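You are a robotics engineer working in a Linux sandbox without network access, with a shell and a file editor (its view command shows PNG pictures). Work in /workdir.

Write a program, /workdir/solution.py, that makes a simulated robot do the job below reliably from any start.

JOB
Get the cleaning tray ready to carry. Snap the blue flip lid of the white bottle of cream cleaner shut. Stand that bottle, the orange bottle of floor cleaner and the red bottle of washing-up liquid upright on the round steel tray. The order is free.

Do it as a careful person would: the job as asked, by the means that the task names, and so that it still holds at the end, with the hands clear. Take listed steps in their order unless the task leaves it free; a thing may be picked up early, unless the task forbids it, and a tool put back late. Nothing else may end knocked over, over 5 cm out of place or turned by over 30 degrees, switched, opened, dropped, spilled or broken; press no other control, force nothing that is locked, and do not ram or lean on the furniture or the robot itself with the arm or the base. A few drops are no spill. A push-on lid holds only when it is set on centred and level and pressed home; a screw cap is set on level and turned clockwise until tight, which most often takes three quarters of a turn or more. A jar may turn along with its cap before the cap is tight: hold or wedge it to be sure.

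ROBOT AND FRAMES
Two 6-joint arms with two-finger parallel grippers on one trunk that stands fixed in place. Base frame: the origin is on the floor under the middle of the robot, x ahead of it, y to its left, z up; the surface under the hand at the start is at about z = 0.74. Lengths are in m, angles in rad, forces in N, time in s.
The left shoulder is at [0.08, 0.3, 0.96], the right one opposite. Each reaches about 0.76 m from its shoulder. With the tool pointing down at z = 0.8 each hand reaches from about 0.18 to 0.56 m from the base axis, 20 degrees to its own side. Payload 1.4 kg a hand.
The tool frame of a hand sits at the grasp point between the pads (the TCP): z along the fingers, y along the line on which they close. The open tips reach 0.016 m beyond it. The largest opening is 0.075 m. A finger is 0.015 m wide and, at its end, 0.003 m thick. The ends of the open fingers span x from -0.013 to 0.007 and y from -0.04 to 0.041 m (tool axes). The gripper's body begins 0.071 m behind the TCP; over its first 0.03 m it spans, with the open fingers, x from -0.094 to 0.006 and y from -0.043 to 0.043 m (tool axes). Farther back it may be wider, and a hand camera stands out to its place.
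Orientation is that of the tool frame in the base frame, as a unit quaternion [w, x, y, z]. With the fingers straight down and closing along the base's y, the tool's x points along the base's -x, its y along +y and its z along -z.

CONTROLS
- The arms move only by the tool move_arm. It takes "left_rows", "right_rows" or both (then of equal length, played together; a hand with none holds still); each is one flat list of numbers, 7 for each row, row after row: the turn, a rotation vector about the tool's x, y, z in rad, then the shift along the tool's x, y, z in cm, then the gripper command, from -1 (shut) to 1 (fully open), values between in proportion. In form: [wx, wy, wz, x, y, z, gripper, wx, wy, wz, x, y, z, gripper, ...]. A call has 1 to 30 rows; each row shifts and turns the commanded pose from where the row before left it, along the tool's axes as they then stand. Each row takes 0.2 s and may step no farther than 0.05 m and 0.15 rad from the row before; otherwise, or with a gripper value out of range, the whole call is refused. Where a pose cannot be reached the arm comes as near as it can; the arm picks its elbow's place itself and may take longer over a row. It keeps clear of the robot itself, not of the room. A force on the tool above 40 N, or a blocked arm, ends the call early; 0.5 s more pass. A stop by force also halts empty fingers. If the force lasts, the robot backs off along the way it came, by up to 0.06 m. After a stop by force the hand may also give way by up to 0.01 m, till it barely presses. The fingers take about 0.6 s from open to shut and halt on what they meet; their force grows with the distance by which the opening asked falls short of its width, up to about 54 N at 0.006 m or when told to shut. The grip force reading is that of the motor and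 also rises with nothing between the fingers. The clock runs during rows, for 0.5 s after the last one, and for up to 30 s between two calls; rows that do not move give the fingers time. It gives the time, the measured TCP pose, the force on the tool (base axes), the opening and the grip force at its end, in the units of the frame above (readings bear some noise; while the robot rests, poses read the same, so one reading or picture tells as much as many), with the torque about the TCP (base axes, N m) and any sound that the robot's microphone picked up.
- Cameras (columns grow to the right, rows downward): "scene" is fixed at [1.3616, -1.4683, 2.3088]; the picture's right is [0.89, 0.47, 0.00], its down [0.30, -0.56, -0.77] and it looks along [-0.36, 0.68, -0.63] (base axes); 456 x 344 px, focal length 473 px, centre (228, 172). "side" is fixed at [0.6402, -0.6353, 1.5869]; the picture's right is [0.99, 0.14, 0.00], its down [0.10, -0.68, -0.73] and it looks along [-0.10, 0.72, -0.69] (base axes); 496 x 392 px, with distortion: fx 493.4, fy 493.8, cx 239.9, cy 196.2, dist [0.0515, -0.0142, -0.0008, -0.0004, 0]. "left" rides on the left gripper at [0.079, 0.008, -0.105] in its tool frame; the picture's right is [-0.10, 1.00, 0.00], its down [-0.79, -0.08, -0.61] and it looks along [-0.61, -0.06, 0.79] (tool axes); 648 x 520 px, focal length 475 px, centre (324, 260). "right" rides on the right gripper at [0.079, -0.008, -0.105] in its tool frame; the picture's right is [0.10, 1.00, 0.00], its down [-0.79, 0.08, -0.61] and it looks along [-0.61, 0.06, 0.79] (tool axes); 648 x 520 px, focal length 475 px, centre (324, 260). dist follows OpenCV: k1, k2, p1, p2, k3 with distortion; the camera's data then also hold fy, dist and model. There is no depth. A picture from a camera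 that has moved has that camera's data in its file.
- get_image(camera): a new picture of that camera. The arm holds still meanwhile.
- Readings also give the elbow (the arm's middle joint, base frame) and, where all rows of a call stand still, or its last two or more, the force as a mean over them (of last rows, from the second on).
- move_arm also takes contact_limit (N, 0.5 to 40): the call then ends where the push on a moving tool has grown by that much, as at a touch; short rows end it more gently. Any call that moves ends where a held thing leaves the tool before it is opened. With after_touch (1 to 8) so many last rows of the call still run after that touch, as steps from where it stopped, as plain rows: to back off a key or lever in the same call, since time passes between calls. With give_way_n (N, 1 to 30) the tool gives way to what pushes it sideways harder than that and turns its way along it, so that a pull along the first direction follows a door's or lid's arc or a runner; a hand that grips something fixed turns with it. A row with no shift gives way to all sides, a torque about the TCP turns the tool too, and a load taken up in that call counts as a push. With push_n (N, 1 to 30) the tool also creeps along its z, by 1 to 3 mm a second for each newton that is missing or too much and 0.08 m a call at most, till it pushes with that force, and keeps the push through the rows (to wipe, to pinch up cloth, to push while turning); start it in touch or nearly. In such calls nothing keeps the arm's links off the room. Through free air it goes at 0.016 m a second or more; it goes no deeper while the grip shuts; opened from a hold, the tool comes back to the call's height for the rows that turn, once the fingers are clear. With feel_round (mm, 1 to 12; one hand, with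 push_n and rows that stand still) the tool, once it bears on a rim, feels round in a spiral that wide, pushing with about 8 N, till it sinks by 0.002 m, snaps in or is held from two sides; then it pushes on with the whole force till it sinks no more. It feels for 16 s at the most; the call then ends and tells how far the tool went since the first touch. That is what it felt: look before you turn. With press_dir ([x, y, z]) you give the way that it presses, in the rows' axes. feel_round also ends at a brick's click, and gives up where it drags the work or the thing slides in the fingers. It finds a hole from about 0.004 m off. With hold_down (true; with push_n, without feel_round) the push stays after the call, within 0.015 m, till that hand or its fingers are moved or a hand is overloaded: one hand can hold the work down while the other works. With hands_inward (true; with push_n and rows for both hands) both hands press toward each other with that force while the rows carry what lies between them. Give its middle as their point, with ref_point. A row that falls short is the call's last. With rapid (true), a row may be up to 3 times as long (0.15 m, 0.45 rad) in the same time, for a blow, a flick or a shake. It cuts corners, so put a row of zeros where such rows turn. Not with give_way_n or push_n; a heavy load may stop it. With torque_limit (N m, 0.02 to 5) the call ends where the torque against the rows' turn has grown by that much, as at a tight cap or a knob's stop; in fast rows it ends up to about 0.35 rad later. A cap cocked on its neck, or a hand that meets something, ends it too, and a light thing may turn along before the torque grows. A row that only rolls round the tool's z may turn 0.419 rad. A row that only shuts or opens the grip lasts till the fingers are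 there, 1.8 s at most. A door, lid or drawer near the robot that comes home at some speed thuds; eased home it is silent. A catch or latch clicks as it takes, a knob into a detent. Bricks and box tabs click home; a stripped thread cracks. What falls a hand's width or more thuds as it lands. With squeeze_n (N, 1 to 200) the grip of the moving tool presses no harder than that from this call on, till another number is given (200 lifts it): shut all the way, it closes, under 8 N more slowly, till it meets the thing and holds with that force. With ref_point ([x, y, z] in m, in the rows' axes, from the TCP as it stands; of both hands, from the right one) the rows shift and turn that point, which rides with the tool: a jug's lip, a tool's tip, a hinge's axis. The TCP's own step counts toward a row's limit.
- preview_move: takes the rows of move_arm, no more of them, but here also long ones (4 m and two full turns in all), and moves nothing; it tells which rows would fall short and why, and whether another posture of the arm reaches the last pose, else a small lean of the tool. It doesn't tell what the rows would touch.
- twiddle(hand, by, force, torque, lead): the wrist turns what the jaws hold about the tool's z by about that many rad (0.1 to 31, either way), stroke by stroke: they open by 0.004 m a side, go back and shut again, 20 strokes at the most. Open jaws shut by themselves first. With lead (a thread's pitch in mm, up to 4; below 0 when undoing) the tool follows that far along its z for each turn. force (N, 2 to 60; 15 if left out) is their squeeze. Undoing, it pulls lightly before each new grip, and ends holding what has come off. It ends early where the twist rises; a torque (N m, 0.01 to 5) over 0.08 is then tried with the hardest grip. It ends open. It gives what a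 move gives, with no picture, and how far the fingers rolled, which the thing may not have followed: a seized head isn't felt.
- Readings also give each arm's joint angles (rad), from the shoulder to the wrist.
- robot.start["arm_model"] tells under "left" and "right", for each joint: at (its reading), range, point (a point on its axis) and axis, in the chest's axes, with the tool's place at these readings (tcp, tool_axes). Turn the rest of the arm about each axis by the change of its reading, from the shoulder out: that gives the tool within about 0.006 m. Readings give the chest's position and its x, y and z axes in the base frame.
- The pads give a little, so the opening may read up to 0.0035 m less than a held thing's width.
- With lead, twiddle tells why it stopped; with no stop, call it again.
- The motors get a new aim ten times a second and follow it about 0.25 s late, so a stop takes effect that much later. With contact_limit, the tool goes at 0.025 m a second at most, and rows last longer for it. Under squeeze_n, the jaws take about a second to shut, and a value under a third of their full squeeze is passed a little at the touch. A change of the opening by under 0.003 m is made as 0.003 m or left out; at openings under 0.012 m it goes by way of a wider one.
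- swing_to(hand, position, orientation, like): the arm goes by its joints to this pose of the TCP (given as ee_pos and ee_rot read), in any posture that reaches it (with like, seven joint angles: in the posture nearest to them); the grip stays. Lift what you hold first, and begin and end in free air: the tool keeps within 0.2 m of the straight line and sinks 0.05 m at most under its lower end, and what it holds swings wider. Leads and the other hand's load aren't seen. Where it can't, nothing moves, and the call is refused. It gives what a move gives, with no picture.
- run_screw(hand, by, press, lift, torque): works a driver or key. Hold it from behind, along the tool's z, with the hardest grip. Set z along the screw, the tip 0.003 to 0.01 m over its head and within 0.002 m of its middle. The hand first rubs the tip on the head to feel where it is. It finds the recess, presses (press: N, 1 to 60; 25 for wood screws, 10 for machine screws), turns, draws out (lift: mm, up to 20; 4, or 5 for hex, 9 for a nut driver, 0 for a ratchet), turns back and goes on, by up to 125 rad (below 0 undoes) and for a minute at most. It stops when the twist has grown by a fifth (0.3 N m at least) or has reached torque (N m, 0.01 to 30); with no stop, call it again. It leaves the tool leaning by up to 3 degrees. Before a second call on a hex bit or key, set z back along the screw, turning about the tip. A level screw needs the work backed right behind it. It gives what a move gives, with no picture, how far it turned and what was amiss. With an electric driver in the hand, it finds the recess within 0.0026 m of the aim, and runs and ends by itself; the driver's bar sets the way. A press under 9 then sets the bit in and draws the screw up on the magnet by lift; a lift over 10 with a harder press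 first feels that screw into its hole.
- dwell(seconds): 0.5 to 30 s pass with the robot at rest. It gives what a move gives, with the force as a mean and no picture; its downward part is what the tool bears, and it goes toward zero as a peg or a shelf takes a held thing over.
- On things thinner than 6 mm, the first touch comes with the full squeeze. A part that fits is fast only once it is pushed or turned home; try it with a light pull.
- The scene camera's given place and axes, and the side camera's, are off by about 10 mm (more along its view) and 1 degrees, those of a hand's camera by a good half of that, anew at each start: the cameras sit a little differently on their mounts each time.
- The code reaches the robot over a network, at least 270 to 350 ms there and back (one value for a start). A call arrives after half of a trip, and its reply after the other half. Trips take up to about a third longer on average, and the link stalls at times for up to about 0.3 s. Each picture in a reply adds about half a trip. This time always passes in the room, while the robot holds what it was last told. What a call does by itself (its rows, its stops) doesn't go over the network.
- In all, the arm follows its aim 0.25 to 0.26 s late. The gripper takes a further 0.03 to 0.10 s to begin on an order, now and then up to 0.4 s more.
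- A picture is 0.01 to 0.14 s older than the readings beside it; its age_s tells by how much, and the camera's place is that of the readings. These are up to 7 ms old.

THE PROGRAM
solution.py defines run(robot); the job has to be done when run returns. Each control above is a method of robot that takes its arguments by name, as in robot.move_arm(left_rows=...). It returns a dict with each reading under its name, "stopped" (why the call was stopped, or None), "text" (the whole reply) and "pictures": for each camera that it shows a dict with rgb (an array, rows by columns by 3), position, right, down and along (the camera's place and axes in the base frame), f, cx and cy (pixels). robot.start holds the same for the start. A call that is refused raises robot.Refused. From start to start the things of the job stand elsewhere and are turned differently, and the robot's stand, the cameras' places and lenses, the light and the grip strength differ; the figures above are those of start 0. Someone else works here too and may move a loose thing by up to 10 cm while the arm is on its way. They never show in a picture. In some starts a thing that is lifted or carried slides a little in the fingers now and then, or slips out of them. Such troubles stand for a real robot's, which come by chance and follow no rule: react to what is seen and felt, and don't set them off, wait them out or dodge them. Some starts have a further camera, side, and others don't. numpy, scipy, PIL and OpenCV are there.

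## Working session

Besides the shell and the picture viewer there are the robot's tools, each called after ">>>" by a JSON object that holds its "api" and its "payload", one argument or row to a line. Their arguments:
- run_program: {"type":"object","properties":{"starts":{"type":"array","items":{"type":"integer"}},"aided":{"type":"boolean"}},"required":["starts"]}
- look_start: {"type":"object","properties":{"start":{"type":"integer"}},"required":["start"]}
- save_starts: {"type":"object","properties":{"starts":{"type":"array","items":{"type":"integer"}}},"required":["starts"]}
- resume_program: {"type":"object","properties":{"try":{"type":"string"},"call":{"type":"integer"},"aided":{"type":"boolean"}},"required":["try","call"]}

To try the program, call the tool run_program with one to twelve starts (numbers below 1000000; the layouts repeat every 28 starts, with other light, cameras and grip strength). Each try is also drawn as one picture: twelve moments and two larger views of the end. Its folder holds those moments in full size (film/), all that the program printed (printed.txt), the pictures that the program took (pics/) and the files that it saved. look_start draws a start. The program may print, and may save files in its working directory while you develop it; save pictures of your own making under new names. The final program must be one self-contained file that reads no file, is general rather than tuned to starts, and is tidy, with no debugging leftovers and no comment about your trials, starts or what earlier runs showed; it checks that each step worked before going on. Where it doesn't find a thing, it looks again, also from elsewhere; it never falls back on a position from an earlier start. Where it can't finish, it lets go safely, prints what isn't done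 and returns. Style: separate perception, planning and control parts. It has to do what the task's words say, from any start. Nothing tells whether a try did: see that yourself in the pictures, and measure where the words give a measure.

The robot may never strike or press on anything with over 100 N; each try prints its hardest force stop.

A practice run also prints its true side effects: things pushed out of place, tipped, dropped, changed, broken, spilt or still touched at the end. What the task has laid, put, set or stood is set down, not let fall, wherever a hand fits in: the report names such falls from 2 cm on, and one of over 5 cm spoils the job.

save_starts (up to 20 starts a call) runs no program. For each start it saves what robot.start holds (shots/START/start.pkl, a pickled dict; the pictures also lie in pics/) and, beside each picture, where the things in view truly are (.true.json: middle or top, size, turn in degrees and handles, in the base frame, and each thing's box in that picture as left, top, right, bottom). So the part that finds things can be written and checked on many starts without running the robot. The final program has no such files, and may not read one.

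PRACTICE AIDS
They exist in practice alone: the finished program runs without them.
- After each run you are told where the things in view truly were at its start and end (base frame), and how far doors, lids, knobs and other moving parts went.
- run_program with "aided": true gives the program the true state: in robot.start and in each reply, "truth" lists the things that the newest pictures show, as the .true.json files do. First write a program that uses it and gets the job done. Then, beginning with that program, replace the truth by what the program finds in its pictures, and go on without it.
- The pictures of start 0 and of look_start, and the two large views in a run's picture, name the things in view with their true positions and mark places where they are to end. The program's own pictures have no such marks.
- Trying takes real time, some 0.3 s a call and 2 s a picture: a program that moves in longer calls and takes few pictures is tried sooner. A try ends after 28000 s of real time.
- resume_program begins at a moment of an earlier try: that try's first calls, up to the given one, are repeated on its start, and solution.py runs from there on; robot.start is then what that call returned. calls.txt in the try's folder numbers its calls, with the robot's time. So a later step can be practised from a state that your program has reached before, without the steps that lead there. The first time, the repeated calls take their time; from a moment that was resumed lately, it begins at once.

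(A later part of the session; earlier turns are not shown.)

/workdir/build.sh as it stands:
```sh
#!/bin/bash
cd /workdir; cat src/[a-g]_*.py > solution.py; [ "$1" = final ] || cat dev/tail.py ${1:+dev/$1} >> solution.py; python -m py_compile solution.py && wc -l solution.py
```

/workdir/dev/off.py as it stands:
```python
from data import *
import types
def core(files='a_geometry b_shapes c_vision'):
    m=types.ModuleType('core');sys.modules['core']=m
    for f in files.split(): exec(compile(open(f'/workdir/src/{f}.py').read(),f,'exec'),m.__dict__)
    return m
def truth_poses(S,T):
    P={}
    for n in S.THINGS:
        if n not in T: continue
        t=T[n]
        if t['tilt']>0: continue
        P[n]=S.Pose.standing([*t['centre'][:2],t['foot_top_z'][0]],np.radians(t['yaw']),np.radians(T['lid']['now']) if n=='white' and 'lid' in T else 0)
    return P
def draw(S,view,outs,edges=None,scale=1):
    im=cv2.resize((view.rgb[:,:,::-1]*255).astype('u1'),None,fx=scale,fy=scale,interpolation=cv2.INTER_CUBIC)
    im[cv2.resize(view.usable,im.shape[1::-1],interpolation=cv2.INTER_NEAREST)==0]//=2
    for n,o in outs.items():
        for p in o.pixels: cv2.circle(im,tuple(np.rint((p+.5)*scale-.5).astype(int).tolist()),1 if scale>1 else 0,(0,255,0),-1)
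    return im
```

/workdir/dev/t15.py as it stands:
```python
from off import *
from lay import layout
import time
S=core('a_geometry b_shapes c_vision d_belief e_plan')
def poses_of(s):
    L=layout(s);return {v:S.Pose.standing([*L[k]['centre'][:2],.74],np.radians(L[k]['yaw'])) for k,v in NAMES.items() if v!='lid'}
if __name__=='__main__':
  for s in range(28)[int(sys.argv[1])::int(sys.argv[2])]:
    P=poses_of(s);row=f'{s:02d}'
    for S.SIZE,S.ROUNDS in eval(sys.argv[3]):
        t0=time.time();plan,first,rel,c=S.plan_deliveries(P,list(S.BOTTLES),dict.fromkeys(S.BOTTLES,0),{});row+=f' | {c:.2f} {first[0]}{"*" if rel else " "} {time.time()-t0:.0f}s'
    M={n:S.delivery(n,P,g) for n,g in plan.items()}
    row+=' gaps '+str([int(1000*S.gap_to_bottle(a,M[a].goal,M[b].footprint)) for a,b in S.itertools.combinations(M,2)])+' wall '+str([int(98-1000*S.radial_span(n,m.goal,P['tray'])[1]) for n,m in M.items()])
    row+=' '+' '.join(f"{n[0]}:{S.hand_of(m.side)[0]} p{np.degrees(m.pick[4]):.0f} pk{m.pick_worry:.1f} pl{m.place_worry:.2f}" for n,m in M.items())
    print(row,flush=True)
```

```bash
cd /workdir && cat src/g_task.py; cat dev/tail.py dev/px.py
```

```text
# ======================================================================================
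# The job
# ======================================================================================

SURVEY = (("right", -25), ("left", -45), ("left", -10), ("left", 25), ("left", 60), ("right", 10), ("right", 45))
SURVEY_SHIFTS = 0, -15, 15
SEARCH_AREA = (0.05, -0.7), (1.0, 0.9)
MOST_STEPS, MOST_SURVEYS, MOST_RECOVERIES = 24, 6, 3


class Job:
    def __init__(self, robot):
        self.robot = robot
        self.arms = {hand: Arm(robot, hand) for hand in HANDS}
        self.fixed = tuple(camera for camera in robot.start["pictures"] if camera not in HANDS)
        self.belief = Belief(self.fixed)
        self.worktop, self.lid_shut, self.surveys, self.presses = None, False, 0, 0
        self.slots, self.relays = {}, dict.fromkeys(BOTTLES, 0)
        self.attempt, self.failures = None, []   # a hand with the stance that it aims at; those that went wrong

    @property
    def poses(self):
        return self.belief.poses

    # -- seeing

    def photograph(self, *cameras):
        reply = self.robot.dwell(seconds=0.5)
        for arm in self.arms.values():
            arm.read(reply)
        states = {hand: ArmState(arm.joints, arm.gap) for hand, arm in self.arms.items()}
        return [View(camera, self.robot.get_image(camera=camera)["pictures"][camera], states) for camera in cameras]

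    def look(self, *cameras):
        """Brings the belief and the hands' errors up to date. Gives the things that are not where they were."""
        views = self.photograph(*cameras)
        holder = next((arm for arm in self.arms.values() if arm.hold), None)
        if holder and holder.has_dropped:
            raise Slip()
        held = holder.hold.name if holder else None
        if holder:
            self.belief.put(held, holder.pose @ holder.hold.grip, IN_HAND)
        before = self.belief.copy()
        self.belief.follow(views, held)
        for view in views:
            if view.camera in HANDS:
                self.arms[view.camera].seen_at(self.belief.tool_pose(view))
        if holder:
            holder.seen_at(self.poses[held] @ holder.hold.grip.inverse())
        return [name for name in THINGS if name != held and self.belief.has_moved(name, before)]

    def check(self, *cameras):
        """Looks, and breaks the step off if the table is no longer as planned for."""
        moved = self.look(*cameras)
        if moved:
            raise Trouble(f"not where it was: {', '.join(moved)}")

    def survey(self):
        """Looks over the table from both hands' lookouts, from other ones each time, and seeks what is not known."""
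        views, shift = [], SURVEY_SHIFTS[self.surveys % len(SURVEY_SHIFTS)]
        self.surveys += 1
        for hand in HANDS:
            self.arms[hand].set_fingers(FULL_GAP)
        for hand, degrees in SURVEY:
            self.arms[hand].hop(lookout(hand, np.radians(degrees + shift)))
            views += self.photograph(hand, *(self.fixed if degrees == 60 else ()))
        for hand in HANDS:
            mount = find_mount([view for view in views if view.camera == hand])
            if mount is not None:
                self.belief.mounts[hand] = mount
        self.belief.discover(views, None if self.worktop else SEARCH_AREA)
        if self.belief.lost:
            raise Trouble(f"not found: {', '.join(sorted(self.belief.lost))}")
        self.worktop = self.worktop or Worktop(self.poses)

    # -- moving about

    def rise(self, arm):
        """Lifts a hand straight up from where it starts, pointing down as steeply as its wrist allows."""
        for height in np.linspace(arm.stance[2], 1.07, 6)[1:]:
            stances = stance_at(np.r_[arm.stance[:2], height], arm.stance[3], np.radians(np.arange(90, 30, -2)))
            joints = inverse(arm.base, Pose.of_stance(stances))[0]
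            arm.hop(stances[np.argmax(np.all((joints > JOINT_LOW + 0.03) & (joints < JOINT_HIGH - 0.03), 1))])

    def way(self, arm, goal):
        return Way(arm.hand, arm.gap, self.poses, self.arms[OTHER[arm.hand]].stance, self.worktop,
                   arm.hold and arm.hold.name).plan(arm.stance, goal)

    def over_tray_wall(self, arm):
        return arm.hold and ground_under(arm.hold.name, arm.pose @ arm.hold.grip, self.poses["tray"]) is None

    def travel(self, arm, goal):
        """Goes among the things, and keeps looking whether they are still where they were."""
        stances = self.way(arm, goal)
        for remaining, stance in zip(range(len(stances))[::-1], stances):
            arm.hop(stance)
            if remaining % 3 == 2 and not self.over_tray_wall(arm):
                self.check(*self.fixed, *HANDS)

    def make_room(self, arm, stances):
        """Turns the other arm out of the way of these stances, and its camera toward them."""
        idle = self.arms[OTHER[arm.hand]]
        idle.hop(plan_lookout(idle.hand, [stances[-1][:3]], [arm.stance, *stances]))

    def withdraw(self, arm):
        places, idle = [pose.origin for pose in self.poses.values()], self.arms[OTHER[arm.hand]]
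        for stance in self.way(arm, plan_lookout(arm.hand, places, [idle.stance])):
            arm.hop(stance)

    # -- handling bottles

    def grasp(self, arm, name, stance, rise=0.015, squeeze=FULL_SQUEEZE):
        """Closes the fingers on a bottle's cap. The stance is a function, so that it follows what is seen."""
        bottle = BOTTLES[name]
        arm.set_fingers(bottle.grip_width + OPEN_TO_TAKE)
        self.travel(arm, backed_off(stance(), up=rise))
        self.check(*self.fixed, arm.hand)
        arm.hop(backed_off(stance(), 0.03, rise - 0.01))
        for _ in range(3):
            arm.settle(stance())
            self.check(*self.fixed, arm.hand)
            if length(arm.pose.origin - stance()[:3]) < 0.003:
                break
        arm.set_fingers(0.0, squeeze)
        if abs(arm.gap - bottle.grip_width) > 0.006:
            arm.set_fingers(bottle.grip_width + OPEN_TO_TAKE)
            raise Trouble(f"the fingers did not close on the {bottle.title}'s cap")

    def take(self, arm, move):
        bottle, planned = BOTTLES[move.name], self.poses[move.name]

        def stance():
            pose = self.poses[move.name]
            return grip_stance(move.name, pose, move.pick[3] + wrap(pose.yaw - planned.yaw), move.pick[4])

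        self.grasp(arm, move.name, stance)
        pose = self.poses[move.name]
        upright = Pose.standing(stance()[:3] - bottle.grip_height * UP, pose.yaw, pose.lid)
        arm.hold = Hold(move.name, Pose.of_stance(stance()).inverse() @ upright, move.pick[4])
        arm.load(bottle.weight * UP)
        arm.glide(raised(arm.stance, LOW_CARRY), 0.012)
        self.check(*self.fixed, *HANDS)

    def put(self, arm, move, tray):
        """Carries the held bottle to its goal, which keeps its place relative to the tray, and lets go."""
        def stance():
            return move.place + np.r_[(self.poses["tray"].origin - tray.origin)[:2], 0, 0, 0]

        self.travel(arm, stance())
        self.check(*self.fixed, *HANDS)
        for _ in range(3):
            arm.settle(raised(stance(), 0.012))
            self.check(*self.fixed, *HANDS)
            pose = self.poses[move.name]
            if length((pose.origin - stance()[:3])[:2]) < 0.003 and pose.tilt < 0.025:
                break
        arm.glide(raised(stance(), 0.002), 0.006)
        arm.hop(raised(stance(), -0.004))
        self.let_go(arm, move.goal.origin[2])

    def let_go(self, arm, ground):
        """Hands the bottle's weight over to the ground, opens and draws back."""
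        arm.load(np.zeros(3))
        name, pose = arm.hold.name, arm.pose @ arm.hold.grip
        arm.release()
        self.belief.put(name, Pose.standing(np.r_[pose.origin[:2], ground], pose.yaw, pose.lid), SET_DOWN)
        arm.glide(backed_off(arm.stance, 0.015, 0.045))

    def put_away(self, arm):
        """Stands the held bottle where it has come down already, or else on the nearest free spot of the table."""
        self.look(*self.fixed, *HANDS)
        name, tray = arm.hold.name, self.poses["tray"]
        pose = self.poses[name]
        ground = ground_under(name, pose, tray)
        if ground is not None and pose.origin[2] < ground + 0.005 and pose.tilt < 0.08:
            arm.relax()
            return self.let_go(arm, ground)
        arm.load(BOTTLES[name].weight * UP)
        arm.stance = np.r_[arm.stance[:4], arm.hold.pitch]
        self.put(arm, plan_rest(name, arm.hand, arm.stance, self.poses, self.worktop), tray)

    def transfer(self, move):
        arm, tray = self.arms[hand_of(move.side)], self.poses["tray"]
        self.attempt = arm.hand, move.pick
        self.make_room(arm, [move.pick, move.place])
        self.take(arm, move)
        self.attempt = arm.hand, move.place
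        self.put(arm, move, tray)
        self.withdraw(arm)

    def relay(self, name, next_step):
        self.relays[name] += 1
        move = plan_relay(name, self.poses, self.worktop, self.failures, next_step)
        if move.taking_worry > HOPELESS:
            raise Trouble(f"no hand can take the {BOTTLES[name].title}")
        self.transfer(move)

    def deliver_next(self, waiting):
        self.slots, name, relayed = plan_deliveries(self.poses, waiting, self.relays, self.failures, self.slots)
        if relayed:
            self.relay(name, lambda poses: delivery(name, poses, self.slots[name]).taking_worry)
        else:
            self.transfer(delivery(name, self.poses, self.slots[name]))

    def clear_around(self, name):
        """Moves the standing bottle that most hinders the raising of a fallen one."""
        standing = [other for other in BOTTLES if other not in self.fallen()]
        raising, cost = plan_raising(name, self.poses, set(self.fallen()) - {name}, self.failures)
        if cost > HOPELESS or not standing:
            raise Trouble(f"no hand can stand the {BOTTLES[name].title} up")
        sweep = [(centres[:, None], radii) for centres, radii in raising.sweep(name, self.poses[name])[0]]
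        worst = max(standing, key=lambda other: hindrance(other, self.poses[other], sweep)[0])
        self.relay(worst, lambda poses: hindrance(worst, poses[worst], sweep))

    def stand_up(self, name):
        """Raises a fallen bottle, gripped so lightly that its cap can swivel between the pads."""
        raising, cost = plan_raising(name, self.poses, BOTTLES.keys() - {name}, self.failures)
        if cost > HOPELESS:
            return self.clear_around(name)
        bottle, arm = BOTTLES[name], self.arms[hand_of(raising.side)]

        def arc():
            return raising.arc(name, self.poses[name])[1]

        self.attempt = arm.hand, arc()[0]
        self.make_room(arm, arc())
        self.grasp(arm, name, lambda: arc()[0], OVER_FALLEN, 2.4 * bottle.weight)
        lying, *rising, upright = arc()
        arm.hold = Hold(name, Pose.of_stance(upright).inverse() @ raising.goal(name, self.poses[name]), upright[4])
        try:
            arm.load(0.45 * bottle.weight * UP)
            for stance in (*rising, upright):
                arm.hop(stance)
        except Trouble:
            if not arm.has_dropped:
                arm.glide(lying)
            arm.release()
            raise
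        arm.set_fingers(0.0)
        self.put_away(arm)
        self.withdraw(arm)

    # -- the lid

    def see_lid(self, arm, expected):
        self.poses["white"] = replace(self.poses["white"], lid=min(self.poses["white"].lid, expected))
        self.belief.loosen("white", LID_MOVED)
        self.check(*self.fixed, arm.hand)

    def lean_since(self, earlier):
        """How far the cream cleaner has tipped. Its cap shows better than its foot, so the cap must have moved."""
        now = self.poses["white"]
        return min(now.tilt, length(now.place(LID_PIVOT) - earlier.place(LID_PIVOT)) / LID_PIVOT[2])

    def fold_lid(self, arm, bottle, stance):
        """Pushes the lid over as far as its catch. Goes back if the bottle leans or the lid stays behind."""
        stroke = lid_stroke(bottle.lid)
        for step, (point, angle) in enumerate(stroke):
            arm.hop(stance(bottle.place(point)))
            if step % 5 == 0 and step or step == len(stroke) - 1:
                self.see_lid(arm, angle)
                if self.lean_since(bottle) > 0.045 or self.poses["white"].lid > angle + 0.4:
                    for earlier, _ in stroke[step - 1::-1]:
                        arm.hop(stance(bottle.place(earlier)))
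                    raise Trouble("the lid did not give way")

    def press_lid(self, arm, bottle):
        """Presses ever harder till the catch clicks. The lid is slippery, so the fingertip is watched and steered."""
        aim, steer, unloaded = arm.stance, np.zeros(3), (self.belief.copy(), arm.error)
        for force in np.arange(2.0, HARDEST_PRESS + 1, 3.0):
            arm.stance = aim + np.r_[steer, 0, 0]
            arm.load(-force * UP, FINGERTIP)
            if not arm.heard_click:
                self.belief.loosen(arm.hand, 0.5 * HAND_BENT)
                self.look(*self.fixed, arm.hand)
            slide = (arm.pose.place(FINGERTIP) - self.poses["white"].place(on_lid(0))) * [1, 1, 0]
            if arm.heard_click or length(slide) > 0.008 or self.lean_since(bottle) > 0.035 or self.belief.lost:
                break
            steer = steer - 0.6 * slide
            steer *= 0.009 / max(length(steer), 0.009)
        arm.stance = aim
        arm.load(np.zeros(3), FINGERTIP)
        self.belief, arm.error = unloaded
        arm.relax()
        arm.glide(backed_off(arm.stance, 0.01, 0.03), 0.012)
        self.see_lid(arm, 0.0 if arm.heard_click else LID_CATCH)
        self.lid_shut = self.poses["white"].lid < (0.1 if arm.heard_click else 0.015)

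    def shut_lid(self):
        hand, azimuth, pitch, cost = plan_press(self.poses, self.failures)
        if cost + 0.35 * self.presses > 0.6 + self.relays["white"]:
            return self.relay("white", plain_pressing_worry)
        arm, angle = self.arms[hand], self.poses["white"].lid

        def stance(point):
            return fingertip_stance(point, azimuth, pitch)

        above = stance(self.poses["white"].place(behind_lid(angle, up=OVER_LID)))
        self.attempt = hand, stance(self.poses["white"].place(on_lid(0)))
        self.make_room(arm, [above])
        arm.set_fingers(0.0)
        self.travel(arm, above)
        self.check(*self.fixed, hand)
        arm.settle(stance(self.poses["white"].place(behind_lid(angle))))
        self.check(*self.fixed, hand)
        arm.heard_click, self.presses = False, self.presses + 1
        untouched = self.poses["white"]
        self.fold_lid(arm, untouched, stance)
        self.press_lid(arm, untouched)
        if not self.lid_shut:
            raise Trouble("the lid did not snap shut")
        self.withdraw(arm)

    # -- the whole

    def waiting(self):
        tray = self.poses["tray"]
        return [name for name in BOTTLES if name in self.belief.lost or self.poses[name].tilt > UPRIGHT
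                or ground_under(name, self.poses[name], tray) != TABLE + FLOOR_HEIGHT]

    def fallen(self):
        return [name for name in BOTTLES if self.poses[name].tilt > FALLEN]

    def undone(self):
        todo = [] if self.lid_shut else ["the cream cleaner's lid is not shut"]
        if self.worktop is None:
            return todo + ["the bottles and the tray were not all found"]
        return todo + [f"the {BOTTLES[name].title} does not stand on the tray" for name in self.waiting()]

    def recover(self):
        """Puts down what is held, and brings both hands up and away from the things."""
        for arm in self.arms.values():
            if arm.has_dropped:
                pose, name = Pose.of_stance(arm.reached) @ arm.hold.grip, arm.hold.name
                self.belief.put(name, Pose.standing(np.r_[pose.origin[:2], TABLE], pose.yaw, pose.lid), DROPPED)
                arm.hold = None
            elif arm.hold:
                self.put_away(arm)
            if arm.stance[2] > LOOKOUT_HEIGHT - 0.005 and not arm.force.any():
                continue
            if self.worktop is None:
                self.rise(arm)
            else:
                arm.relax()
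                arm.glide(backed_off(arm.stance, 0.015, 0.03))
                self.look(*self.fixed, *HANDS)
                self.withdraw(arm)

    def step(self):
        """Does the next thing that is to be done. Tells whether there was any."""
        self.recover()
        if self.worktop is not None:
            self.look(*self.fixed, *HANDS)
            self.lid_shut &= self.poses["white"].lid < LID_NEARLY_SHUT
        if self.worktop is None or self.belief.lost:
            if self.surveys == MOST_SURVEYS:
                return False
            self.survey()
        elif self.fallen():
            self.stand_up(self.fallen()[0])
        elif not self.lid_shut:
            self.shut_lid()
        elif self.waiting():
            self.deliver_next(self.waiting())
        else:
            return False
        return True

    def try_to(self, action):
        """Runs an action and notes what goes wrong in it. Tells whether anything is left to do."""
        self.attempt = None
        try:
            return action()
        except Trouble as trouble:
            print(f"Trouble: {trouble}.")
            if self.attempt and not isinstance(trouble, Slip):
                self.failures.append(self.attempt)
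            return True

    def do(self):
        for action, tries in ((self.step, MOST_STEPS), (self.recover, MOST_RECOVERIES)):
            for _ in range(tries):
                if not self.try_to(action):
                    break
        print(f"Not done: {'; '.join(self.undone())}." if self.undone() else "Done.")


def run(robot):
    Job(robot).do()


# ---------------------------------------------------------------- development log (not part of the final program)
import pickle, time, traceback, builtins
_LOG = open('log.txt', 'w')
def print(*a):
    builtins.print(*a, file=_LOG, flush=True)
    if str(a[0])[:1] not in ' #': builtins.print(*a)
np.set_printoptions(precision=3, suppress=True, linewidth=200)
_NAMES = {'cream cleaner': 'white', 'cleaner bottle': 'orange', 'washing-up liquid': 'red', 'round tray': 'tray', 'cream cleaner flip lid': 'lid'}
class _Spy:
    def __init__(s, robot): s.r = robot; s.start = robot.start; s.Refused = robot.Refused; s.n = 0; s.truth = {}; s.t = 0; s.pics = []; s.last = None
    def __getattr__(s, k):
        f = getattr(s.r, k)
        def call(**kw):
            s.n += 1
            try: r = f(**kw)
            except s.Refused as e: print(f'   #{s.n} refused', e); raise
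            s.t = r.get('time_s', s.t)
            if k == 'get_image':
                s.pics.append((kw['camera'], r['pictures'][kw['camera']]))
                s.truth.update({_NAMES[x['name']]: x for x in r.get('truth', []) if x['name'] in _NAMES})
            else:
                s.last = r
                ex = [x for x in r['text'].split('\n') if x and not any(w in x for w in ('_ee_', '_ft_', 'finger_gap', 'gripper_force', 'joint angles', '_elbow', 'chest', 'time_s', 'joints allow', 'mean force', 'stops so far', 'pictures'))]
                if ex: print(f'   #{s.n} !!', ex)
            return r
        return call
def _wrap(cls, name, show=lambda *a: ''):
    f = getattr(cls, name)
    def g(self, *a, **k):
        print(f'#{SPY.n} t={SPY.t:.0f} {name}', show(self, *a)); return f(self, *a, **k)
    setattr(cls, name, g)
def _mv(m): return f"{m.name} {hand_of(m.side)} pick {m.pick} place {m.place} worry {m.taking_worry:.2f} {m.place_worry:.2f}"
_wrap(Job, 'transfer', lambda s, m: _mv(m)); _wrap(Job, 'put'); _wrap(Job, 'put_away'); _wrap(Job, 'withdraw'); _wrap(Job, 'shut_lid'); _wrap(Job, 'relay'); _wrap(Job, 'survey')
_wrap(Arm, 'load', lambda s, f, at=0: f'{length(s.force):.0f}->{length(f):.0f} gap {s.gap} off {(s.pose.origin - s.stance[:3]) * 1000} F {SPY.last[s.hand + "_ft_force"]}')
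def _logged(name):
    f = globals()[name]
    def g(*a, **k):
        t = time.time(); r = f(*a, **k); print('  ', name, [x if isinstance(x, (str, bool, np.bool_)) else round(float(x), 2) for x in r if np.isscalar(x)], f'{time.time() - t:.0f}s'); return r
    globals()[name] = g
for _n in ('plan_deliveries', 'plan_press'): _logged(_n)
_look = Job.look
def _row(job):
    B = job.belief; row = ''
    for n, p in B.poses.items():
        row += f' | {n[0]} s{B.support.get(n, 0):.2f}/{B.sight.get(n, 0)}'
        t = SPY.truth.get(n)
        if t:
            mid = p.place([0, 0, {'white': .1027, 'orange': .124, 'red': .1125, 'tray': .023}[n]]); e = (mid - t['centre']) * 1000
            row += f" {e[0]:.0f},{e[1]:.0f},{e[2]:.0f}" + (f" y{np.degrees(wrap(p.yaw - np.radians(t['yaw']), np.pi)):.0f}" + (f" t{np.degrees(p.tilt):.0f}/{t['tilt']:.0f}" if t['tilt'] > 1 or p.tilt > .03 else '') if n != 'tray' else '')
        else: row += f" {p.origin[0]:.3f},{p.origin[1]:.3f},{p.origin[2]:.3f} y{np.degrees(p.yaw):.0f} t{np.degrees(p.tilt):.0f}"
        if n == 'white': row += f" L{np.degrees(p.lid):.0f}" + (f"/{SPY.truth['lid']['now']:.0f}" if 'lid' in SPY.truth else '')
    return row
def _state(B): return dict(vars(B), poses={n: (p.origin, p.axes, p.lid) for n, p in B.poses.items()}, errors=B.errors.copy(), covariance=B.covariance.copy(), mounts=dict(B.mounts))
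def look(self, *cams):
    SPY.truth = {}; t = time.process_time()
    r = _look(self, *cams)
    busy = [a for a in self.arms.values() if a.stance[2] < 1.08]
    print(f"  #{SPY.n} look {''.join(c[0] if c != 'side' else 'd' for c in cams)}{_row(self)}", *(f'| off {((a.pose.origin - a.stance[:3]) * 1000).round().astype(int)} h{self.belief.support.get(a.hand, 0):.2f}' + (f" tip {(self.poses['white'].inverse().place(a.pose.place(FINGERTIP)) * 1000).round(1)}" if a.force[2] < 0 else '') for a in busy), r or '', f'{time.process_time() - t:.1f}s')
    return r
Job.look = look
def _record(name):
    f = getattr(Belief, name)
    def g(self, views, *a):
        rec = dict(kind=name, n=SPY.n, belief=_state(self), args=a, truth=dict(SPY.truth), views=[(v.camera, dict(p, rgb=cv2.imencode('.jpg', np.asarray(p['rgb']), [1, 97])[1]), {h: (s.joints, s.gap) for h, s in v.arms.items()}) for v, (c, p) in zip(views, SPY.pics[-len(views):])])
        LOOKS.append(rec); r = f(self, views, *a); rec['after'] = _state(self); SPY.pics = []; return r
    setattr(Belief, name, g)
_record('follow'); _record('discover')
LOOKS = []; SWINGS = []
_sw = Arm._swing
def _swing(self, command, *a):
    q0 = self.joints
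    try: return _sw(self, command, *a)
    finally: SWINGS.append(dict(n=SPY.n, hand=self.hand, q0=q0, cmd=command, q=self.joints, F=SPY.last[self.hand + '_ft_force'], force=self.force, bias=self.bias, stop=SPY.last['stopped'], gap=self.gap))
Arm._swing = _swing
_run = run
def run(robot):
    global SPY
    SPY = _Spy(robot)
    try: _run(SPY)
    except Exception: print('CRASH', traceback.format_exc()); raise
    finally: pickle.dump(LOOKS, open('looks.pkl', 'wb')); pickle.dump(SWINGS, open('swings.pkl', 'wb')); print('calls', SPY.n, 'cpu', round(time.process_time()))
_shut = Job.shut_lid
def shut_lid(self):
    _shut(self)
    if self.lid_shut or SPY.n > 330: raise SystemExit
Job.shut_lid = shut_lid
_run2 = run
def run(robot):
    try: _run2(robot)
    except SystemExit: pass
```

```bash
cd /workdir && cat src/e_plan.py
```

```text
# ======================================================================================
# Planning: clearances
# ======================================================================================

class Trouble(Exception):
    """A step cannot be planned, or did not go as planned."""


class Slip(Trouble):
    def __init__(self):
        super().__init__("the bottle slipped out")


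def profile(bottle):
    """Heights, half lengths and half widths of a hull that only narrows upward."""
    heights, lengths, widths = np.array([section[:3] for section in bottle.body + bottle.cap]).T / 1000
    levels = np.linspace(0, heights[-1], 26)
    return levels, *(np.maximum.accumulate(np.interp(levels - 0.006, heights, size)[::-1])[::-1]
                     for size in (lengths, widths))


PROFILES = {name: profile(bottle) for name, bottle in BOTTLES.items()}
HOPELESS = 2.0   # a step that causes more worry than this is not tried


def worry(margin, comfort):
    """0 for a comfortable margin, 1 for none, and steeply more below that."""
    return np.maximum(1 - margin / comfort, 0) ** 3


def gap_to_bottle(name, pose, spheres):
    centres, radii = spheres
    x, y, z = np.moveaxis((centres - pose.origin[..., None, :]) @ pose.axes, -1, 0)
    levels, lengths, widths = PROFILES[name]
    width = np.interp(z, levels, widths)
    beside = np.sqrt(np.maximum(np.abs(x) - np.interp(z, levels, lengths) + width, 0) ** 2 + y ** 2) - width
    beyond = np.maximum(z - levels[-1], -z)
    distance = np.where((beside > 0) & (beyond > 0), np.sqrt(beside ** 2 + beyond ** 2), np.maximum(beside, beyond))
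    if pose.lid > LID_NEARLY_SHUT:
        middle = pose.place(lid_pieces(pose.lid)[0].mean(0))
        distance = np.minimum(distance, length(centres - middle[..., None, :]) - 0.02)
    return (distance - radii).min(-1)


def gap_to_shelf(spheres):
    centres, radii = spheres
    outside = np.stack([centres[..., 0], np.abs(centres[..., 1]), centres[..., 2]], -1) - SHELF_CORNER
    return (length(np.maximum(outside, 0)) + np.minimum(outside.max(-1), 0) - radii).min(-1)


def gap_to_idle_arm(stance, hand, spheres):
    """An arm at its lookout is taken as a thick upright wall from its base to its hand."""
    centres, radii = spheres
    span = (stance[:3] + 0.05 * heading(stance[3]) - BASE[hand])[:2]
    relative = (centres - BASE[hand])[..., :2]
    along = np.clip(relative @ span / (span @ span), 0, 1)
    return (length(relative - along[..., None] * span) - 0.07 - radii).min(-1)


def footprint(name, pose):
    """Three spheres in a row that make up a bottle's cross-section."""
    bottle = BOTTLES[name]
    return pose.place([[k * (bottle.half_length - bottle.half_width), 0, 0.01] for k in (-1, 0, 1)]), bottle.half_width


def radial_span(name, pose, tray):
    """The least and the greatest distance of a bottle's foot from the tray's axis."""
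    centres, radius = footprint(name, pose)
    away = length((centres - tray.origin)[..., :2])
    return away.min(-1) - radius, away.max(-1) + radius


def ground_under(name, pose, tray):
    """The height of the table or of the tray's floor under a bottle; None if it is over the tray's wall."""
    nearest, farthest = radial_span(name, pose, tray)
    return TABLE if nearest > TRAY_RADIUS else TABLE + FLOOR_HEIGHT if farthest < FLOOR_RADIUS + 0.015 else None


def reach_out(base, stance, gap, load=0.0):
    """The spheres of an arm in a stance, and the worry about its reach, its joints' stops and the robot's own body."""
    tool = Pose.of_stance(stance)
    joints, spare = inverse(base, tool)
    command = joints + lead_for(base, joints, load * UP) if load else joints
    room = np.minimum(np.minimum(joints, command) - JOINT_LOW, JOINT_HIGH - np.maximum(joints, command))
    room[..., 2] = JOINT_HIGH[2] - joints[..., 2]
    spheres = arm_spheres(base, joints, gap)
    return spheres, (worry(spare, 0.024 + 0.00012 * max(load, 0) ** 2) + worry(room.min(-1) - 0.02, 0.2)
                     + worry(gap_to_shelf(spheres) - 0.01, 0.03)
                     + worry(length(tool.place(HAND_CAMERA) - base) - 0.105, 0.05))


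class Worktop:
    """The part of the table that is known to be there: what the things spanned when first seen."""

    def __init__(self, poses):
        points = [poses[name].origin for name in BOTTLES] + list(poses["tray"].place(TRAY_RINGS[1][::4]))
        self.corners = cv2.convexHull(np.array(points, np.float32)[:, :2].copy())[:, 0]
        sides = np.roll(self.corners, -1, 0) - self.corners
        self.normals = sides[:, ::-1] * [1, -1] / length(sides)[:, None]
        self.low, self.high = self.corners.min(0), self.corners.max(0)

    def inset(self, points):
        return (dot(self.corners, self.normals) - points[..., :2] @ self.normals.T).min(-1)


def evolve(cost, low, high, size, rounds, seeds=()):
    """Differential evolution over a box. Gives the best genes and their cost."""
    rng = np.random.default_rng(0)
    genes = rng.uniform(low, high, (size, len(low)))
    genes[:len(seeds)] = np.reshape(seeds, (-1, len(low)))
    values = cost(genes)
    for _ in range(rounds):
        first, second = genes[rng.integers(size, size=(2, size))]
        leader = genes[np.argsort(values)[rng.integers(size // 8, size=size)]]
        mutant = genes + rng.uniform(0.3, 0.9, (size, 1)) * (leader - genes + first - second)
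        trial = np.where(rng.random(genes.shape) < rng.uniform(0.2, 1.2, (size, 1)), mutant, genes).clip(low, high)
        tried = cost(trial)
        better = tried < values
        genes[better], values[better] = trial[better], tried[better]
    return genes[values.argmin()], values.min()


# ======================================================================================
# Planning: which bottle goes where, and how it is held
# ======================================================================================

OPEN_TO_TAKE, OPEN_TO_LEAVE = 0.026, 0.016   # the fingers' opening beyond a cap's width
STEEPEST_GRIP = 0.8
RELAY_COST = 0.5
DETOUR_COSTS = 0.3, 0.08   # where a bottle is in the straight way of the arm, or of its load


def base_of(side):
    return np.where(np.asarray(side)[..., None] > 0, BASE["left"], BASE["right"])


def hand_of(side):
    return "left" if side > 0 else "right"


def bearing(base, point):
    return azimuth_of(point - base)


def stance_at(point, azimuth, pitch):
    return np.stack(np.broadcast_arrays(*np.moveaxis(point, -1, 0), azimuth, pitch), -1)


def grip_stance(name, pose, azimuth, pitch):
    return stance_at(pose.place(BOTTLES[name].grip_height * UP), azimuth, pitch)


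def backed_off(stance, back=0.04, up=0.015):
    return stance_at(stance[..., :3] - back * heading(stance[..., 3]) + up * UP, stance[..., 3], stance[..., 4])


def raised(stance, height):
    return backed_off(stance, 0, height)


def distrust(failures, side, stance):
    """The worry about a stance that resembles ones in which a step has gone wrong."""
    return sum(0.25 * (side * SIDE[hand] > 0) * np.exp(-length((stance - failed) / [0.05, 0.05, 0.05, 0.3, 0.25]) ** 2)
               for hand, failed in failures)


def ease_of_taking(name, poses, base, stance):
    """The worry about taking a bottle in a stance: for the arm alone, and for each other bottle as it stands."""
    bottle = BOTTLES[name]
    (at, own), (before, _) = (reach_out(base, where, bottle.grip_width + OPEN_TO_TAKE, bottle.weight)
                              for where in (stance, backed_off(stance)))
    both = np.concatenate([at[0], before[0]], -2), np.tile(at[1], 2)
    own = own + 0.03 * wrap(stance[..., 3] - bearing(base, stance[..., :3])) ** 2
    if poses[name].lid > LID_NEARLY_SHUT:
        own = own + 2 * np.sin(stance[..., 3] - poses[name].yaw - np.pi / 2) ** 2 \
            + 3 * (np.sin(stance[..., 3] - poses[name].yaw) < 0)
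    return own, {other: worry(gap_to_bottle(other, poses[other], both), 0.02) for other in BOTTLES if other != name}


class Transfer:
    """A bottle taken by a hand and stood at a goal; or arrays of candidates for that."""

    def __init__(self, name, poses, side, goal, pick_azimuth, place_azimuth, pitch):
        self.name, self.side, self.goal = name, side, goal
        self.pick = grip_stance(name, poses[name], pick_azimuth, pitch)
        self.place = grip_stance(name, goal, place_azimuth, pitch)
        bottle, base = BOTTLES[name], base_of(side)
        self.pick_worry, self.pick_crowding = ease_of_taking(name, poses, base, self.pick)
        self.spheres, own = reach_out(base, raised(self.place, 0.012), bottle.grip_width + OPEN_TO_LEAVE, bottle.weight)
        swivel = wrap(place_azimuth - bearing(base, goal.origin))
        self.place_worry = own + 0.05 * swivel ** 2 + 0.1 * (pitch - 0.35) ** 2
        self.footprint = footprint(name, goal)
        between = raised(np.linspace(self.pick, self.place, 5)[1:-1], 0.025)
        arm = arm_spheres(base, inverse(base, Pose.of_stance(between))[0], bottle.grip_width)
        load = between[..., None, :3] - bottle.grip_height * UP, 0.04
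        for other in self.pick_crowding:
            self.pick_crowding[other] = self.pick_crowding[other] + sum(
                cost * ramp(gap_to_bottle(other, poses[other], body).min(0), 0.02, -0.04)
                for body, cost in zip((arm, load), DETOUR_COSTS))

    @property
    def taking_worry(self):
        return self.pick_worry + sum(self.pick_crowding.values())

    def crowding(self, other, pose, comfort=0.024):
        """The worry about standing the bottle at its goal while another one has that pose."""
        return (worry(gap_to_bottle(other, pose, self.spheres), 0.02)
                + worry(gap_to_bottle(other, pose, self.footprint), comfort))


def delivery(name, poses, genes):
    """The transfer onto the tray for the genes: slot x and y, yaw, the hand's swivel, its pitch, and which hand."""
    x, y, yaw, swivel, pitch, side = np.moveaxis(genes, -1, 0)
    foot = poses["tray"].origin + np.stack([x, y, FLOOR_HEIGHT + 0 * x], -1)
    place, straight = bearing(base_of(side), foot) + swivel, bearing(base_of(side), poses[name].origin)
    pick = straight + wrap(place - (yaw - poses[name].yaw) - straight, np.pi)
    goal = Pose.standing(foot, poses[name].yaw + place - pick)
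    return Transfer(name, poses, side, goal, pick, place, pitch)


DELIVERY_LOW = np.array([-0.08, -0.08, -np.pi, -0.8, 0.0, -1])
DELIVERY_HIGH = np.array([0.08, 0.08, np.pi, 0.8, STEEPEST_GRIP, 1])


def plan_deliveries(poses, waiting, relays, failures, earlier):
    """Slots and an order for the waiting bottles.
    Gives each one's genes, the first one, and whether that must be stood somewhere else on the way."""
    side, swivel, pitch = map(np.ravel, np.meshgrid((-1, 1), np.linspace(-1.2, 1.2, 17),
                                                    np.linspace(0, STEEPEST_GRIP, 7)))
    grips = {name: grip_stance(name, poses[name], bearing(base_of(side), poses[name].origin) + swivel, pitch)
             for name in waiting}
    access = {name: ease_of_taking(name, poses, base_of(side), grips[name]) for name in waiting}
    orders = list(itertools.permutations(waiting))

    def pick_costs(move, gone):
        own, crowding = access[move.name]
        standing = [other for other in crowding if other not in gone]
        direct = (move.pick_worry + distrust(failures, move.side, move.pick)
                  + sum(move.pick_crowding[other] for other in standing))
        easiest = np.min(own + distrust(failures, side, grips[move.name]) + sum(crowding[other] for other in standing))
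        return direct, easiest + RELAY_COST * (1 + relays[move.name] + 0.4 * len(standing))

    def costs(genes):
        moves = {name: delivery(name, poses, genes[..., 6 * k:6 * k + 6]) for k, name in enumerate(waiting)}
        pairs = [(name, other) for name in waiting for other in BOTTLES if other != name]
        before = {(name, other): moves[name].crowding(other, poses[other]) for name, other in pairs}
        after = {(name, other): moves[name].crowding(other, moves[other].goal)
                 for name, other in pairs if other in moves}
        alone = sum(move.place_worry + distrust(failures, move.side, move.place)
                    + worry(FLOOR_RADIUS + 0.005 - radial_span(name, move.goal, poses["tray"])[1], 0.018)
                    for name, move in moves.items())
        totals = []
        for order in orders:
            gone = {name: order[:k] for k, name in enumerate(order)}
            totals.append(alone + sum(np.minimum(*pick_costs(moves[name], gone[name])) for name in order)
                          + sum((after if other in gone[name] else before)[name, other] for name, other in pairs))
        return np.array(totals)

    seeds = [np.concatenate([earlier[name] for name in waiting])] if earlier.keys() >= set(waiting) else []
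    genes = evolve(lambda genes: costs(genes).min(0), np.tile(DELIVERY_LOW, len(waiting)),
                   np.tile(DELIVERY_HIGH, len(waiting)), 25 * len(waiting), 100 * len(waiting), seeds)[0]
    plan = dict(zip(waiting, genes.reshape(-1, 6)))
    first = orders[costs(genes).argmin()][0]
    direct, relayed = pick_costs(delivery(first, poses, plan[first]), ())
    return plan, first, relayed < direct


def resting_worry(move, poses, worktop):
    """The worry about standing a bottle on the bare table."""
    return (move.place_worry + worry(worktop.inset(move.goal.origin) + 0.015, 0.03)
            + worry(radial_span(move.name, move.goal, poses["tray"])[0] - TRAY_RADIUS - 0.01, 0.04)
            + worry(gap_to_shelf(move.footprint), 0.06) + 0.2 * length(move.goal.origin - poses[move.name].origin)
            + sum(move.crowding(other, poses[other], 0.06) for other in BOTTLES if other != move.name))


def plan_relay(name, poses, worktop, failures, next_step):
    """A transfer to a spot on the table from where the next step, given as a worry about the poses, is easy."""
    def transfer(genes):
        x, y, pick_swivel, place_swivel, pitch, side = np.moveaxis(genes, -1, 0)
        foot = np.stack([x, y, TABLE + 0 * x], -1)
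        pick = bearing(base_of(side), poses[name].origin) + pick_swivel
        place = bearing(base_of(side), foot) + place_swivel
        goal = Pose.standing(foot, poses[name].yaw + place - pick, poses[name].lid)
        return Transfer(name, poses, side, goal, pick, place, pitch)

    def cost(genes):
        move = transfer(genes)
        return (move.taking_worry + resting_worry(move, poses, worktop) + next_step({**poses, name: move.goal})
                + distrust(failures, move.side, move.pick) + distrust(failures, move.side, move.place))

    low, high = np.r_[worktop.low, -1.2, -1.2, 0, -1], np.r_[worktop.high, 1.2, 1.2, STEEPEST_GRIP, 1]
    return transfer(evolve(cost, low, high, 120, 100)[0])


def plan_rest(name, hand, stance, poses, worktop):
    """A transfer that takes a held bottle to the nearest free spot on the table."""
    def transfer(genes):
        x, y, place = np.moveaxis(genes, -1, 0)
        goal = Pose.standing(np.stack([x, y, TABLE + 0 * x], -1), poses[name].yaw + place - stance[3], poses[name].lid)
        return Transfer(name, poses, SIDE[hand], goal, stance[3], place, stance[4])

    return transfer(evolve(lambda genes: resting_worry(transfer(genes), poses, worktop),
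                           np.r_[worktop.low, -2], np.r_[worktop.high, 2], 80, 50)[0])


# ======================================================================================
# Planning: standing a fallen bottle up
# ======================================================================================

OVER_FALLEN = 0.06    # the height from which a hand comes down on a lying bottle
SWIVEL_SHARE = 7 / 12   # so far up, the bottle's weight swivels it between the pads; from there the hand turns with it


@dataclass(frozen=True)
class Raising:
    """A lying bottle is taken by its cap, drawn along a little and raised about the edge of its foot."""
    side: float
    facing: float   # over 0 where the fingers point toward the foot
    pull: float
    veer: float     # how far the cap is swung round the foot on the way up
    first_pitch: float
    last_pitch: float

    def arc(self, name, pose, count=13):
        """The places of the bottle's foot on its way up, and the hand's stances."""
        shares = np.linspace(0, 1, count).reshape(-1, *np.ones(np.ndim(self.pull), int))
        early, angle = ramp(shares, 0, SWIVEL_SHARE), np.pi / 2 * shares
        lying, half = azimuth_of(pose.axes[:, 2]), pose.origin[2] - TABLE
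        azimuth = lying + self.veer * early
        edge = pose.origin - half * UP + (self.pull * early)[..., None] * heading(lying)
        feet = edge + half * mix(UP, -heading(azimuth), angle)
        caps = feet + BOTTLES[name].grip_height * mix(heading(azimuth), UP, angle)
        rigid = self.last_pitch - np.sign(self.facing) * np.pi / 2 * (1 - np.maximum(shares, SWIVEL_SHARE))
        pitch = self.first_pitch + (rigid - self.first_pitch) * early
        return feet, stance_at(caps, wrap(lying + np.pi * (self.facing > 0)) + self.veer * early, pitch)

    def goal(self, name, pose):
        upright = turn(np.pi / 2 * np.cross(pose.axes[:, 2], UP)) @ pose.axes
        return Pose.standing(self.arc(name, pose, 2)[0][-1], azimuth_of(upright[:, 0]) + self.veer, pose.lid)

    def sweep(self, name, pose):
        """The spheres of the arm and of the bottle at each stage, and the worry about the arm's reach."""
        bottle, (feet, stances) = BOTTLES[name], self.arc(name, pose)
        body = np.stack([feet + share * (stances[..., :3] - feet) for share in (0.15, 0.6)], -2)[2:]
        stances = np.concatenate([stances, backed_off(stances[:1], up=OVER_FALLEN)])
        arm, own = reach_out(base_of(self.side), stances, bottle.grip_width + OPEN_TO_TAKE, bottle.weight / 2)
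        return (arm, (body, bottle.half_length)), own.max(0)


def hindrance(name, pose, sweep):
    """The worry that a bottle is in the way of a raising."""
    return sum(worry(gap_to_bottle(name, pose, spheres).min(0), 0.02) for spheres in sweep)


def plan_raising(name, poses, others, failures):
    """The best way to stand a fallen bottle up among some other bottles, and the worry about it."""
    pose, tray = poses[name], poses["tray"]

    def cost(genes):
        raising = Raising(*genes.T)
        sweep, own = raising.sweep(name, pose)
        centres, radii = sweep[0]
        ground = TABLE + TRAY_HEIGHT * (length((centres - tray.origin)[..., :2]) < TRAY_RADIUS + radii)
        return (own + worry((centres[..., 2] - radii - ground).min((0, -1)), 0.009)
                + worry(gap_to_bottle(name, pose, (centres[0, :, FINGER_SPHERES:], radii[FINGER_SPHERES:])), 0.015)
                + worry(radial_span(name, raising.goal(name, pose), tray)[0] - TRAY_RADIUS - 0.005, 0.03)
                + raising.pull + 0.3 * raising.veer ** 2 + 0.2 * (raising.last_pitch - 0.6) ** 2
                + distrust(failures, raising.side, raising.arc(name, pose, 2)[1][0])
                + sum(hindrance(other, poses[other], sweep) for other in others))

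    genes, least = evolve(cost, np.array([-1, -1, 0, -0.9, 0.5, 0]), np.array([1, 1, 0.15, 0.9, 1.6, 1.2]), 120, 60)
    return Raising(*genes), least


# ======================================================================================
# Planning: the lid
# ======================================================================================

FINGERTIP = np.array([FINGER_UNDERSIDE, 0, TIP_REACH])
OVER_LID = 0.035   # the height from which the fingertip comes down behind the lid
HARDEST_PRESS = 32.0


def on_lid(angle):
    """The fingertip's place, in the bottle's frame, that holds the lid at an angle."""
    return LID_PIVOT + turn([-angle, 0, 0]) @ [0, -0.029, LID_TOP - LID_PIVOT[2] + 0.002]


def behind_lid(angle, back=0.018, up=0.0):
    return on_lid(angle) + turn([-min(angle, LID_AJAR), 0, 0]) @ [0, 0, back] + up * UP


def lid_stroke(angle):
    """Fingertip places, with the lid's angle at each. The steps are short, since a quick push tips the bottle."""
    return ([(behind_lid(angle, back), angle) for back in (0.0135, 0.009, 0.0045)]
            + [(on_lid(a), a) for a in np.linspace(angle, LID_CATCH, int((angle - LID_CATCH) / 0.13) + 2)])


def fingertip_stance(point, azimuth, pitch):
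    return stance_at(point - Pose.of_stance(stance_at(0 * point, azimuth, pitch)).place(FINGERTIP), azimuth, pitch)


def pressing_worry(poses, failures, side, swivel, pitch):
    """The worry about folding the lid over with a fingertip and pressing it home."""
    bottle, base = poses["white"], base_of(side)
    azimuth = bearing(base, bottle.origin) + swivel
    along_stroke = -dot(heading(azimuth), bottle.axes[..., 1])
    total = (worry(along_stroke + 0.35, 0.7) + 0.1 * swivel ** 2 + 0.5 * (pitch - 0.85) ** 2
             + distrust(failures, side, fingertip_stance(bottle.place(on_lid(0)), azimuth, pitch)))
    points = behind_lid(bottle.lid, up=OVER_LID), behind_lid(bottle.lid), on_lid(0)
    for point, load in zip(points, (0, 0, -HARDEST_PRESS)):
        spheres, own = reach_out(base, fingertip_stance(bottle.place(point), azimuth, pitch), 0.0, load)
        total = total + own + sum(worry(gap_to_bottle(other, poses[other], spheres), 0.025)
                                  for other in BOTTLES if other != "white")
    return total


def plain_pressing_worry(poses):
    """The worry about the lid for the hand that is better placed, when it comes straight at the bottle."""
    return np.minimum(*(pressing_worry(poses, (), side, 0.0, 0.75) for side in (-1, 1)))


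def plan_press(poses, failures):
    """The hand, azimuth and pitch for shutting the lid, and the worry about it."""
    (side, swivel, pitch), least = evolve(lambda genes: pressing_worry(poses, failures, *genes.T),
                                          np.array([-1, -1.3, 0.2]), np.array([1, 1.3, 1.2]), 80, 30)
    return hand_of(side), bearing(base_of(side), poses["white"].origin) + swivel, pitch, least


# ======================================================================================
# Planning: ways through the air
# ======================================================================================

LOW_CARRY, HIGH_CARRY = 0.022, 0.066   # the foot's height over the table, away from the tray and over its rim
LOOKOUT_RADIUS, LOOKOUT_HEIGHT, LOOKOUT_PITCH = 0.27, 1.09, np.radians(72)


def lookout(hand, azimuth):
    """A stance high over the table from which the hand's camera looks out over it."""
    point = BASE[hand] * [1, 1, 0] + LOOKOUT_RADIUS * heading(azimuth) + LOOKOUT_HEIGHT * UP
    return stance_at(point, azimuth, LOOKOUT_PITCH)


def plan_lookout(hand, targets, busy):
    """The lookout that faces the targets best and leaves room for the other arm's stances."""
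    spheres = reach_out(BASE[OTHER[hand]], np.array(busy), FULL_GAP)[0]
    wanted = np.mean(bearing(BASE[hand], np.array(targets)))

    def cost(stance):
        return abs(stance[3] - wanted) + 50 * worry(gap_to_idle_arm(stance, hand, spheres).min(), 0.07)

    return min((lookout(hand, azimuth) for azimuth in np.radians(np.arange(-70, 71, 5))), key=cost)


class Way:
    """The search for a clear way between two stances, with or without a bottle in the hand."""

    HELD_DETOUR = (-0.3, -0.3, 0, -0.7, 0), (0.3, 0.3, 0.12, 0.7, 0)
    FREE_DETOUR = (-0.25, -0.25, -0.25, -0.8, -0.6), (0.25, 0.25, 0.25, 0.8, 0.6)

    def __init__(self, hand, gap, poses, idle, worktop, held=None):
        self.hand, self.gap, self.poses, self.idle, self.worktop, self.held = hand, gap, poses, idle, worktop, held

    def plan(self, start, goal):
        """The stances to hop through."""
        self.start, self.goal = start, goal
        low, high = (np.tile(bound, 2) for bound in (self.HELD_DETOUR if self.held else self.FREE_DETOUR))
        genes = np.zeros(10)
        for size in (32, 80, 200):
            genes = evolve(self._cost, low, high, size, 24 + size // 5, [genes])[0]
            stances = self._stances(genes, 40)
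            steps, clearance, strain = self._survey(stances)
            if (clearance.min() > min(0.02, clearance[0], clearance[-1]) - 0.004
                    and strain.max() < max(strain[0], strain[-1]) + 0.2
                    and not (self.held and genes[2::5].max() > 0.015)):
                break
        if clearance.min() < min(0.004, clearance[0] - 0.003) or strain.max() > max(1.5, strain[0] + 0.5):
            raise Trouble(f"no clear way for the {self.hand} hand")
        longest = np.clip(1.5 * clearance[1:], 0.03, 0.05 if self.held else 0.13)
        chosen = []
        for leg, effort in enumerate(np.cumsum((steps / longest).reshape(3, -1), 1)):
            marks = np.linspace(0, effort[-1], int(np.ceil(effort[-1])) + 1)[1:]
            chosen += list(40 * leg + 1 + np.searchsorted(effort, marks - 1e-9))
        return stances[chosen]

    def _carried(self, stances):
        pose = self.poses[self.held]
        return Pose.standing(stances[..., :3] - BOTTLES[self.held].grip_height * UP,
                             pose.yaw + stances[..., 3] - self.start[3])

    def _stances(self, genes, count):
        """Points along three legs whose two corners the genes shift off the straight line."""
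        shares = np.linspace(0, 3, 3 * count + 1)[:, None]
        corners = np.maximum(1 - np.abs(shares - [1, 2]), 0) @ genes.reshape(*genes.shape[:-1], 2, 5)
        stances = self.start + shares / 3 * (self.goal - self.start) + corners
        if self.held:
            nearest, farthest = radial_span(self.held, self._carried(stances), self.poses["tray"])
            over_rim = np.minimum(ramp(nearest - TRAY_RADIUS, 0.055, 0.02), ramp(farthest - FLOOR_RADIUS, -0.002, 0.03))
            lift = LOW_CARRY + (HIGH_CARRY - LOW_CARRY) * over_rim + corners[..., 2]
            stances[..., 2] = TABLE + lift + BOTTLES[self.held].grip_height
        return stances

    def _survey(self, stances):
        """Along a way: the lengths of its steps, its clearance, and the worry about the arm's reach."""
        spheres, strain = reach_out(BASE[self.hand], stances, self.gap, BOTTLES[self.held].weight if self.held else 0)
        bodies = [spheres] + ([footprint(self.held, self._carried(stances))] if self.held else [])
        gaps = [gap_to_bottle(name, self.poses[name], body) for name in BOTTLES if name != self.held for body in bodies]
        gaps += [gap_to_idle_arm(self.idle, OTHER[self.hand], spheres), gap_to_shelf(bodies[-1]),
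                 (spheres[0][..., 2] - spheres[1]).min(-1) - TABLE - TRAY_HEIGHT]
        return length(np.diff(spheres[0], axis=-3)).max(-1), np.min(gaps, 0), strain

    def _cost(self, genes):
        stances = self._stances(genes, 12)
        steps, clearance, strain = self._survey(stances)
        price = 1 + 8 * strain + 8 * worry(clearance, 0.05) + 40 * worry(clearance, 0.015)
        if self.held:
            height = stances[..., 2] - TABLE - LOW_CARRY - BOTTLES[self.held].grip_height
            price = (price + 30 * height + 60 * genes[:, 2::5].max(1, keepdims=True)
                     + 3 * worry(self.worktop.inset(stances) + 0.05, 0.05))
        return (steps * (price[..., 1:] + price[..., :-1]) / 2).sum(-1)
```

```bash
cd /workdir && ./build.sh && cd dev && cat par.sh && time ./par.sh mock.py "[(2,),(21,),(23,),(27,),(1,),(16,),(18,),(19,)]" 2>&1 | tail -60
```

```text
2008 solution.py
#!/bin/bash
cd /workdir/dev; f=$1; shift
OMP_NUM_THREADS=1 python $f 0 2 "$@" > /tmp/a.txt 2>&1 & OMP_NUM_THREADS=1 python $f 1 2 "$@" > /tmp/b.txt 2>&1; wait; sort -s -k1,1 /tmp/a.txt /tmp/b.txt
01 OK calls 529 [] ['529 Done.'] 62s
02 OK calls 457 [] ['457 Done.'] 53s
16 OK calls 453 [] ['453 Done.'] 52s
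18 OK calls 432 [] ['432 Done.'] 55s
19 OK calls 447 [] ['447 Done.'] 54s
21 OK calls 539 [] ['539 Done.'] 62s
23 OK calls 463 [] ['463 Done.'] 54s
27 OK calls 430 [] ['430 Done.'] 50s
real	3m44.614s
user	7m15.322s
sys	0m0.639s
```

```bash
cd /workdir/dev && time ./par.sh mock.py "[(0,[slip(12)]),(2,[shove('orange',150,(.03,.08),.4)],False),(5,[slip(14,None,1.6)],False),(7,[shove('white',60,(.05,-.06),.5)]),(9,[shove('tray',200,(.04,.05),0)]),(11,[shove('red',250,(-.05,.06),.3)],False)]" 2>&1 | tail -60
```

```text
00 OK calls 479 [(195, 'slip white')] ['195 Trouble: the bottle slipped out.', '479 Done.'] 68s
02 OK calls 434 [(150, 'moved orange')] ['160 Trouble: not where it was: orange.', '434 Done.'] 59s
05 FAIL calls 312 [(181, 'slip red')] ['182 Trouble: the bottle slipped out.', '236 Trouble: no hand can stand the washing-up liquid up.', '240 Trouble: no hand can stand the washing-up liquid up.', '244 Trouble: no hand can stand the washing-up liquid up.', '248 Trouble: no hand can stand the washing-up liquid up.', '252 Trouble: no hand can stand the washing-up liquid up.', '256 Trouble: no hand can stand the washing-up liquid up.', '260 Trouble: no hand can stand the washing-up liquid up.', '264 Trouble: no hand can stand the washing-up liquid up.', '268 Trouble: no hand can stand the washing-up liquid up.', '272 Trouble: no hand can stand the washing-up liquid up.', '276 Trouble: no hand can stand the washing-up liquid up.', '280 Trouble: no hand can stand the washing-up liquid up.', '284 Trouble: no hand can stand the washing-up liquid up.', '288 Trouble: no hand can stand the washing-up liquid up.', '292 Trouble: no hand can stand the washing-up liquid up.', '296 Trouble: no hand can stand the washing-up liquid up.', '300 Trouble: no hand can stand the washing-up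 liquid up.', '304 Trouble: no hand can stand the washing-up liquid up.', '308 Trouble: no hand can stand the washing-up liquid up.', '312 Trouble: no hand can stand the washing-up liquid up.', '312 Not done: the cream cleaner does not stand on the tray; the floor cleaner does not stand on the tray; the washing-up liquid does not stand on the tray.'] 116s
07 OK calls 566 [(60, 'moved white')] ['66 Trouble: not where it was: white.', '566 Done.'] 81s
09 OK calls 560 [(200, 'moved tray')] ['208 Trouble: not where it was: tray.', '560 Done.'] 75s
11 OK calls 459 [(250, 'moved red')] ['254 Trouble: not where it was: red.', '459 Done.'] 54s
real	4m19.108s
user	7m26.666s
sys	0m0.547s
```

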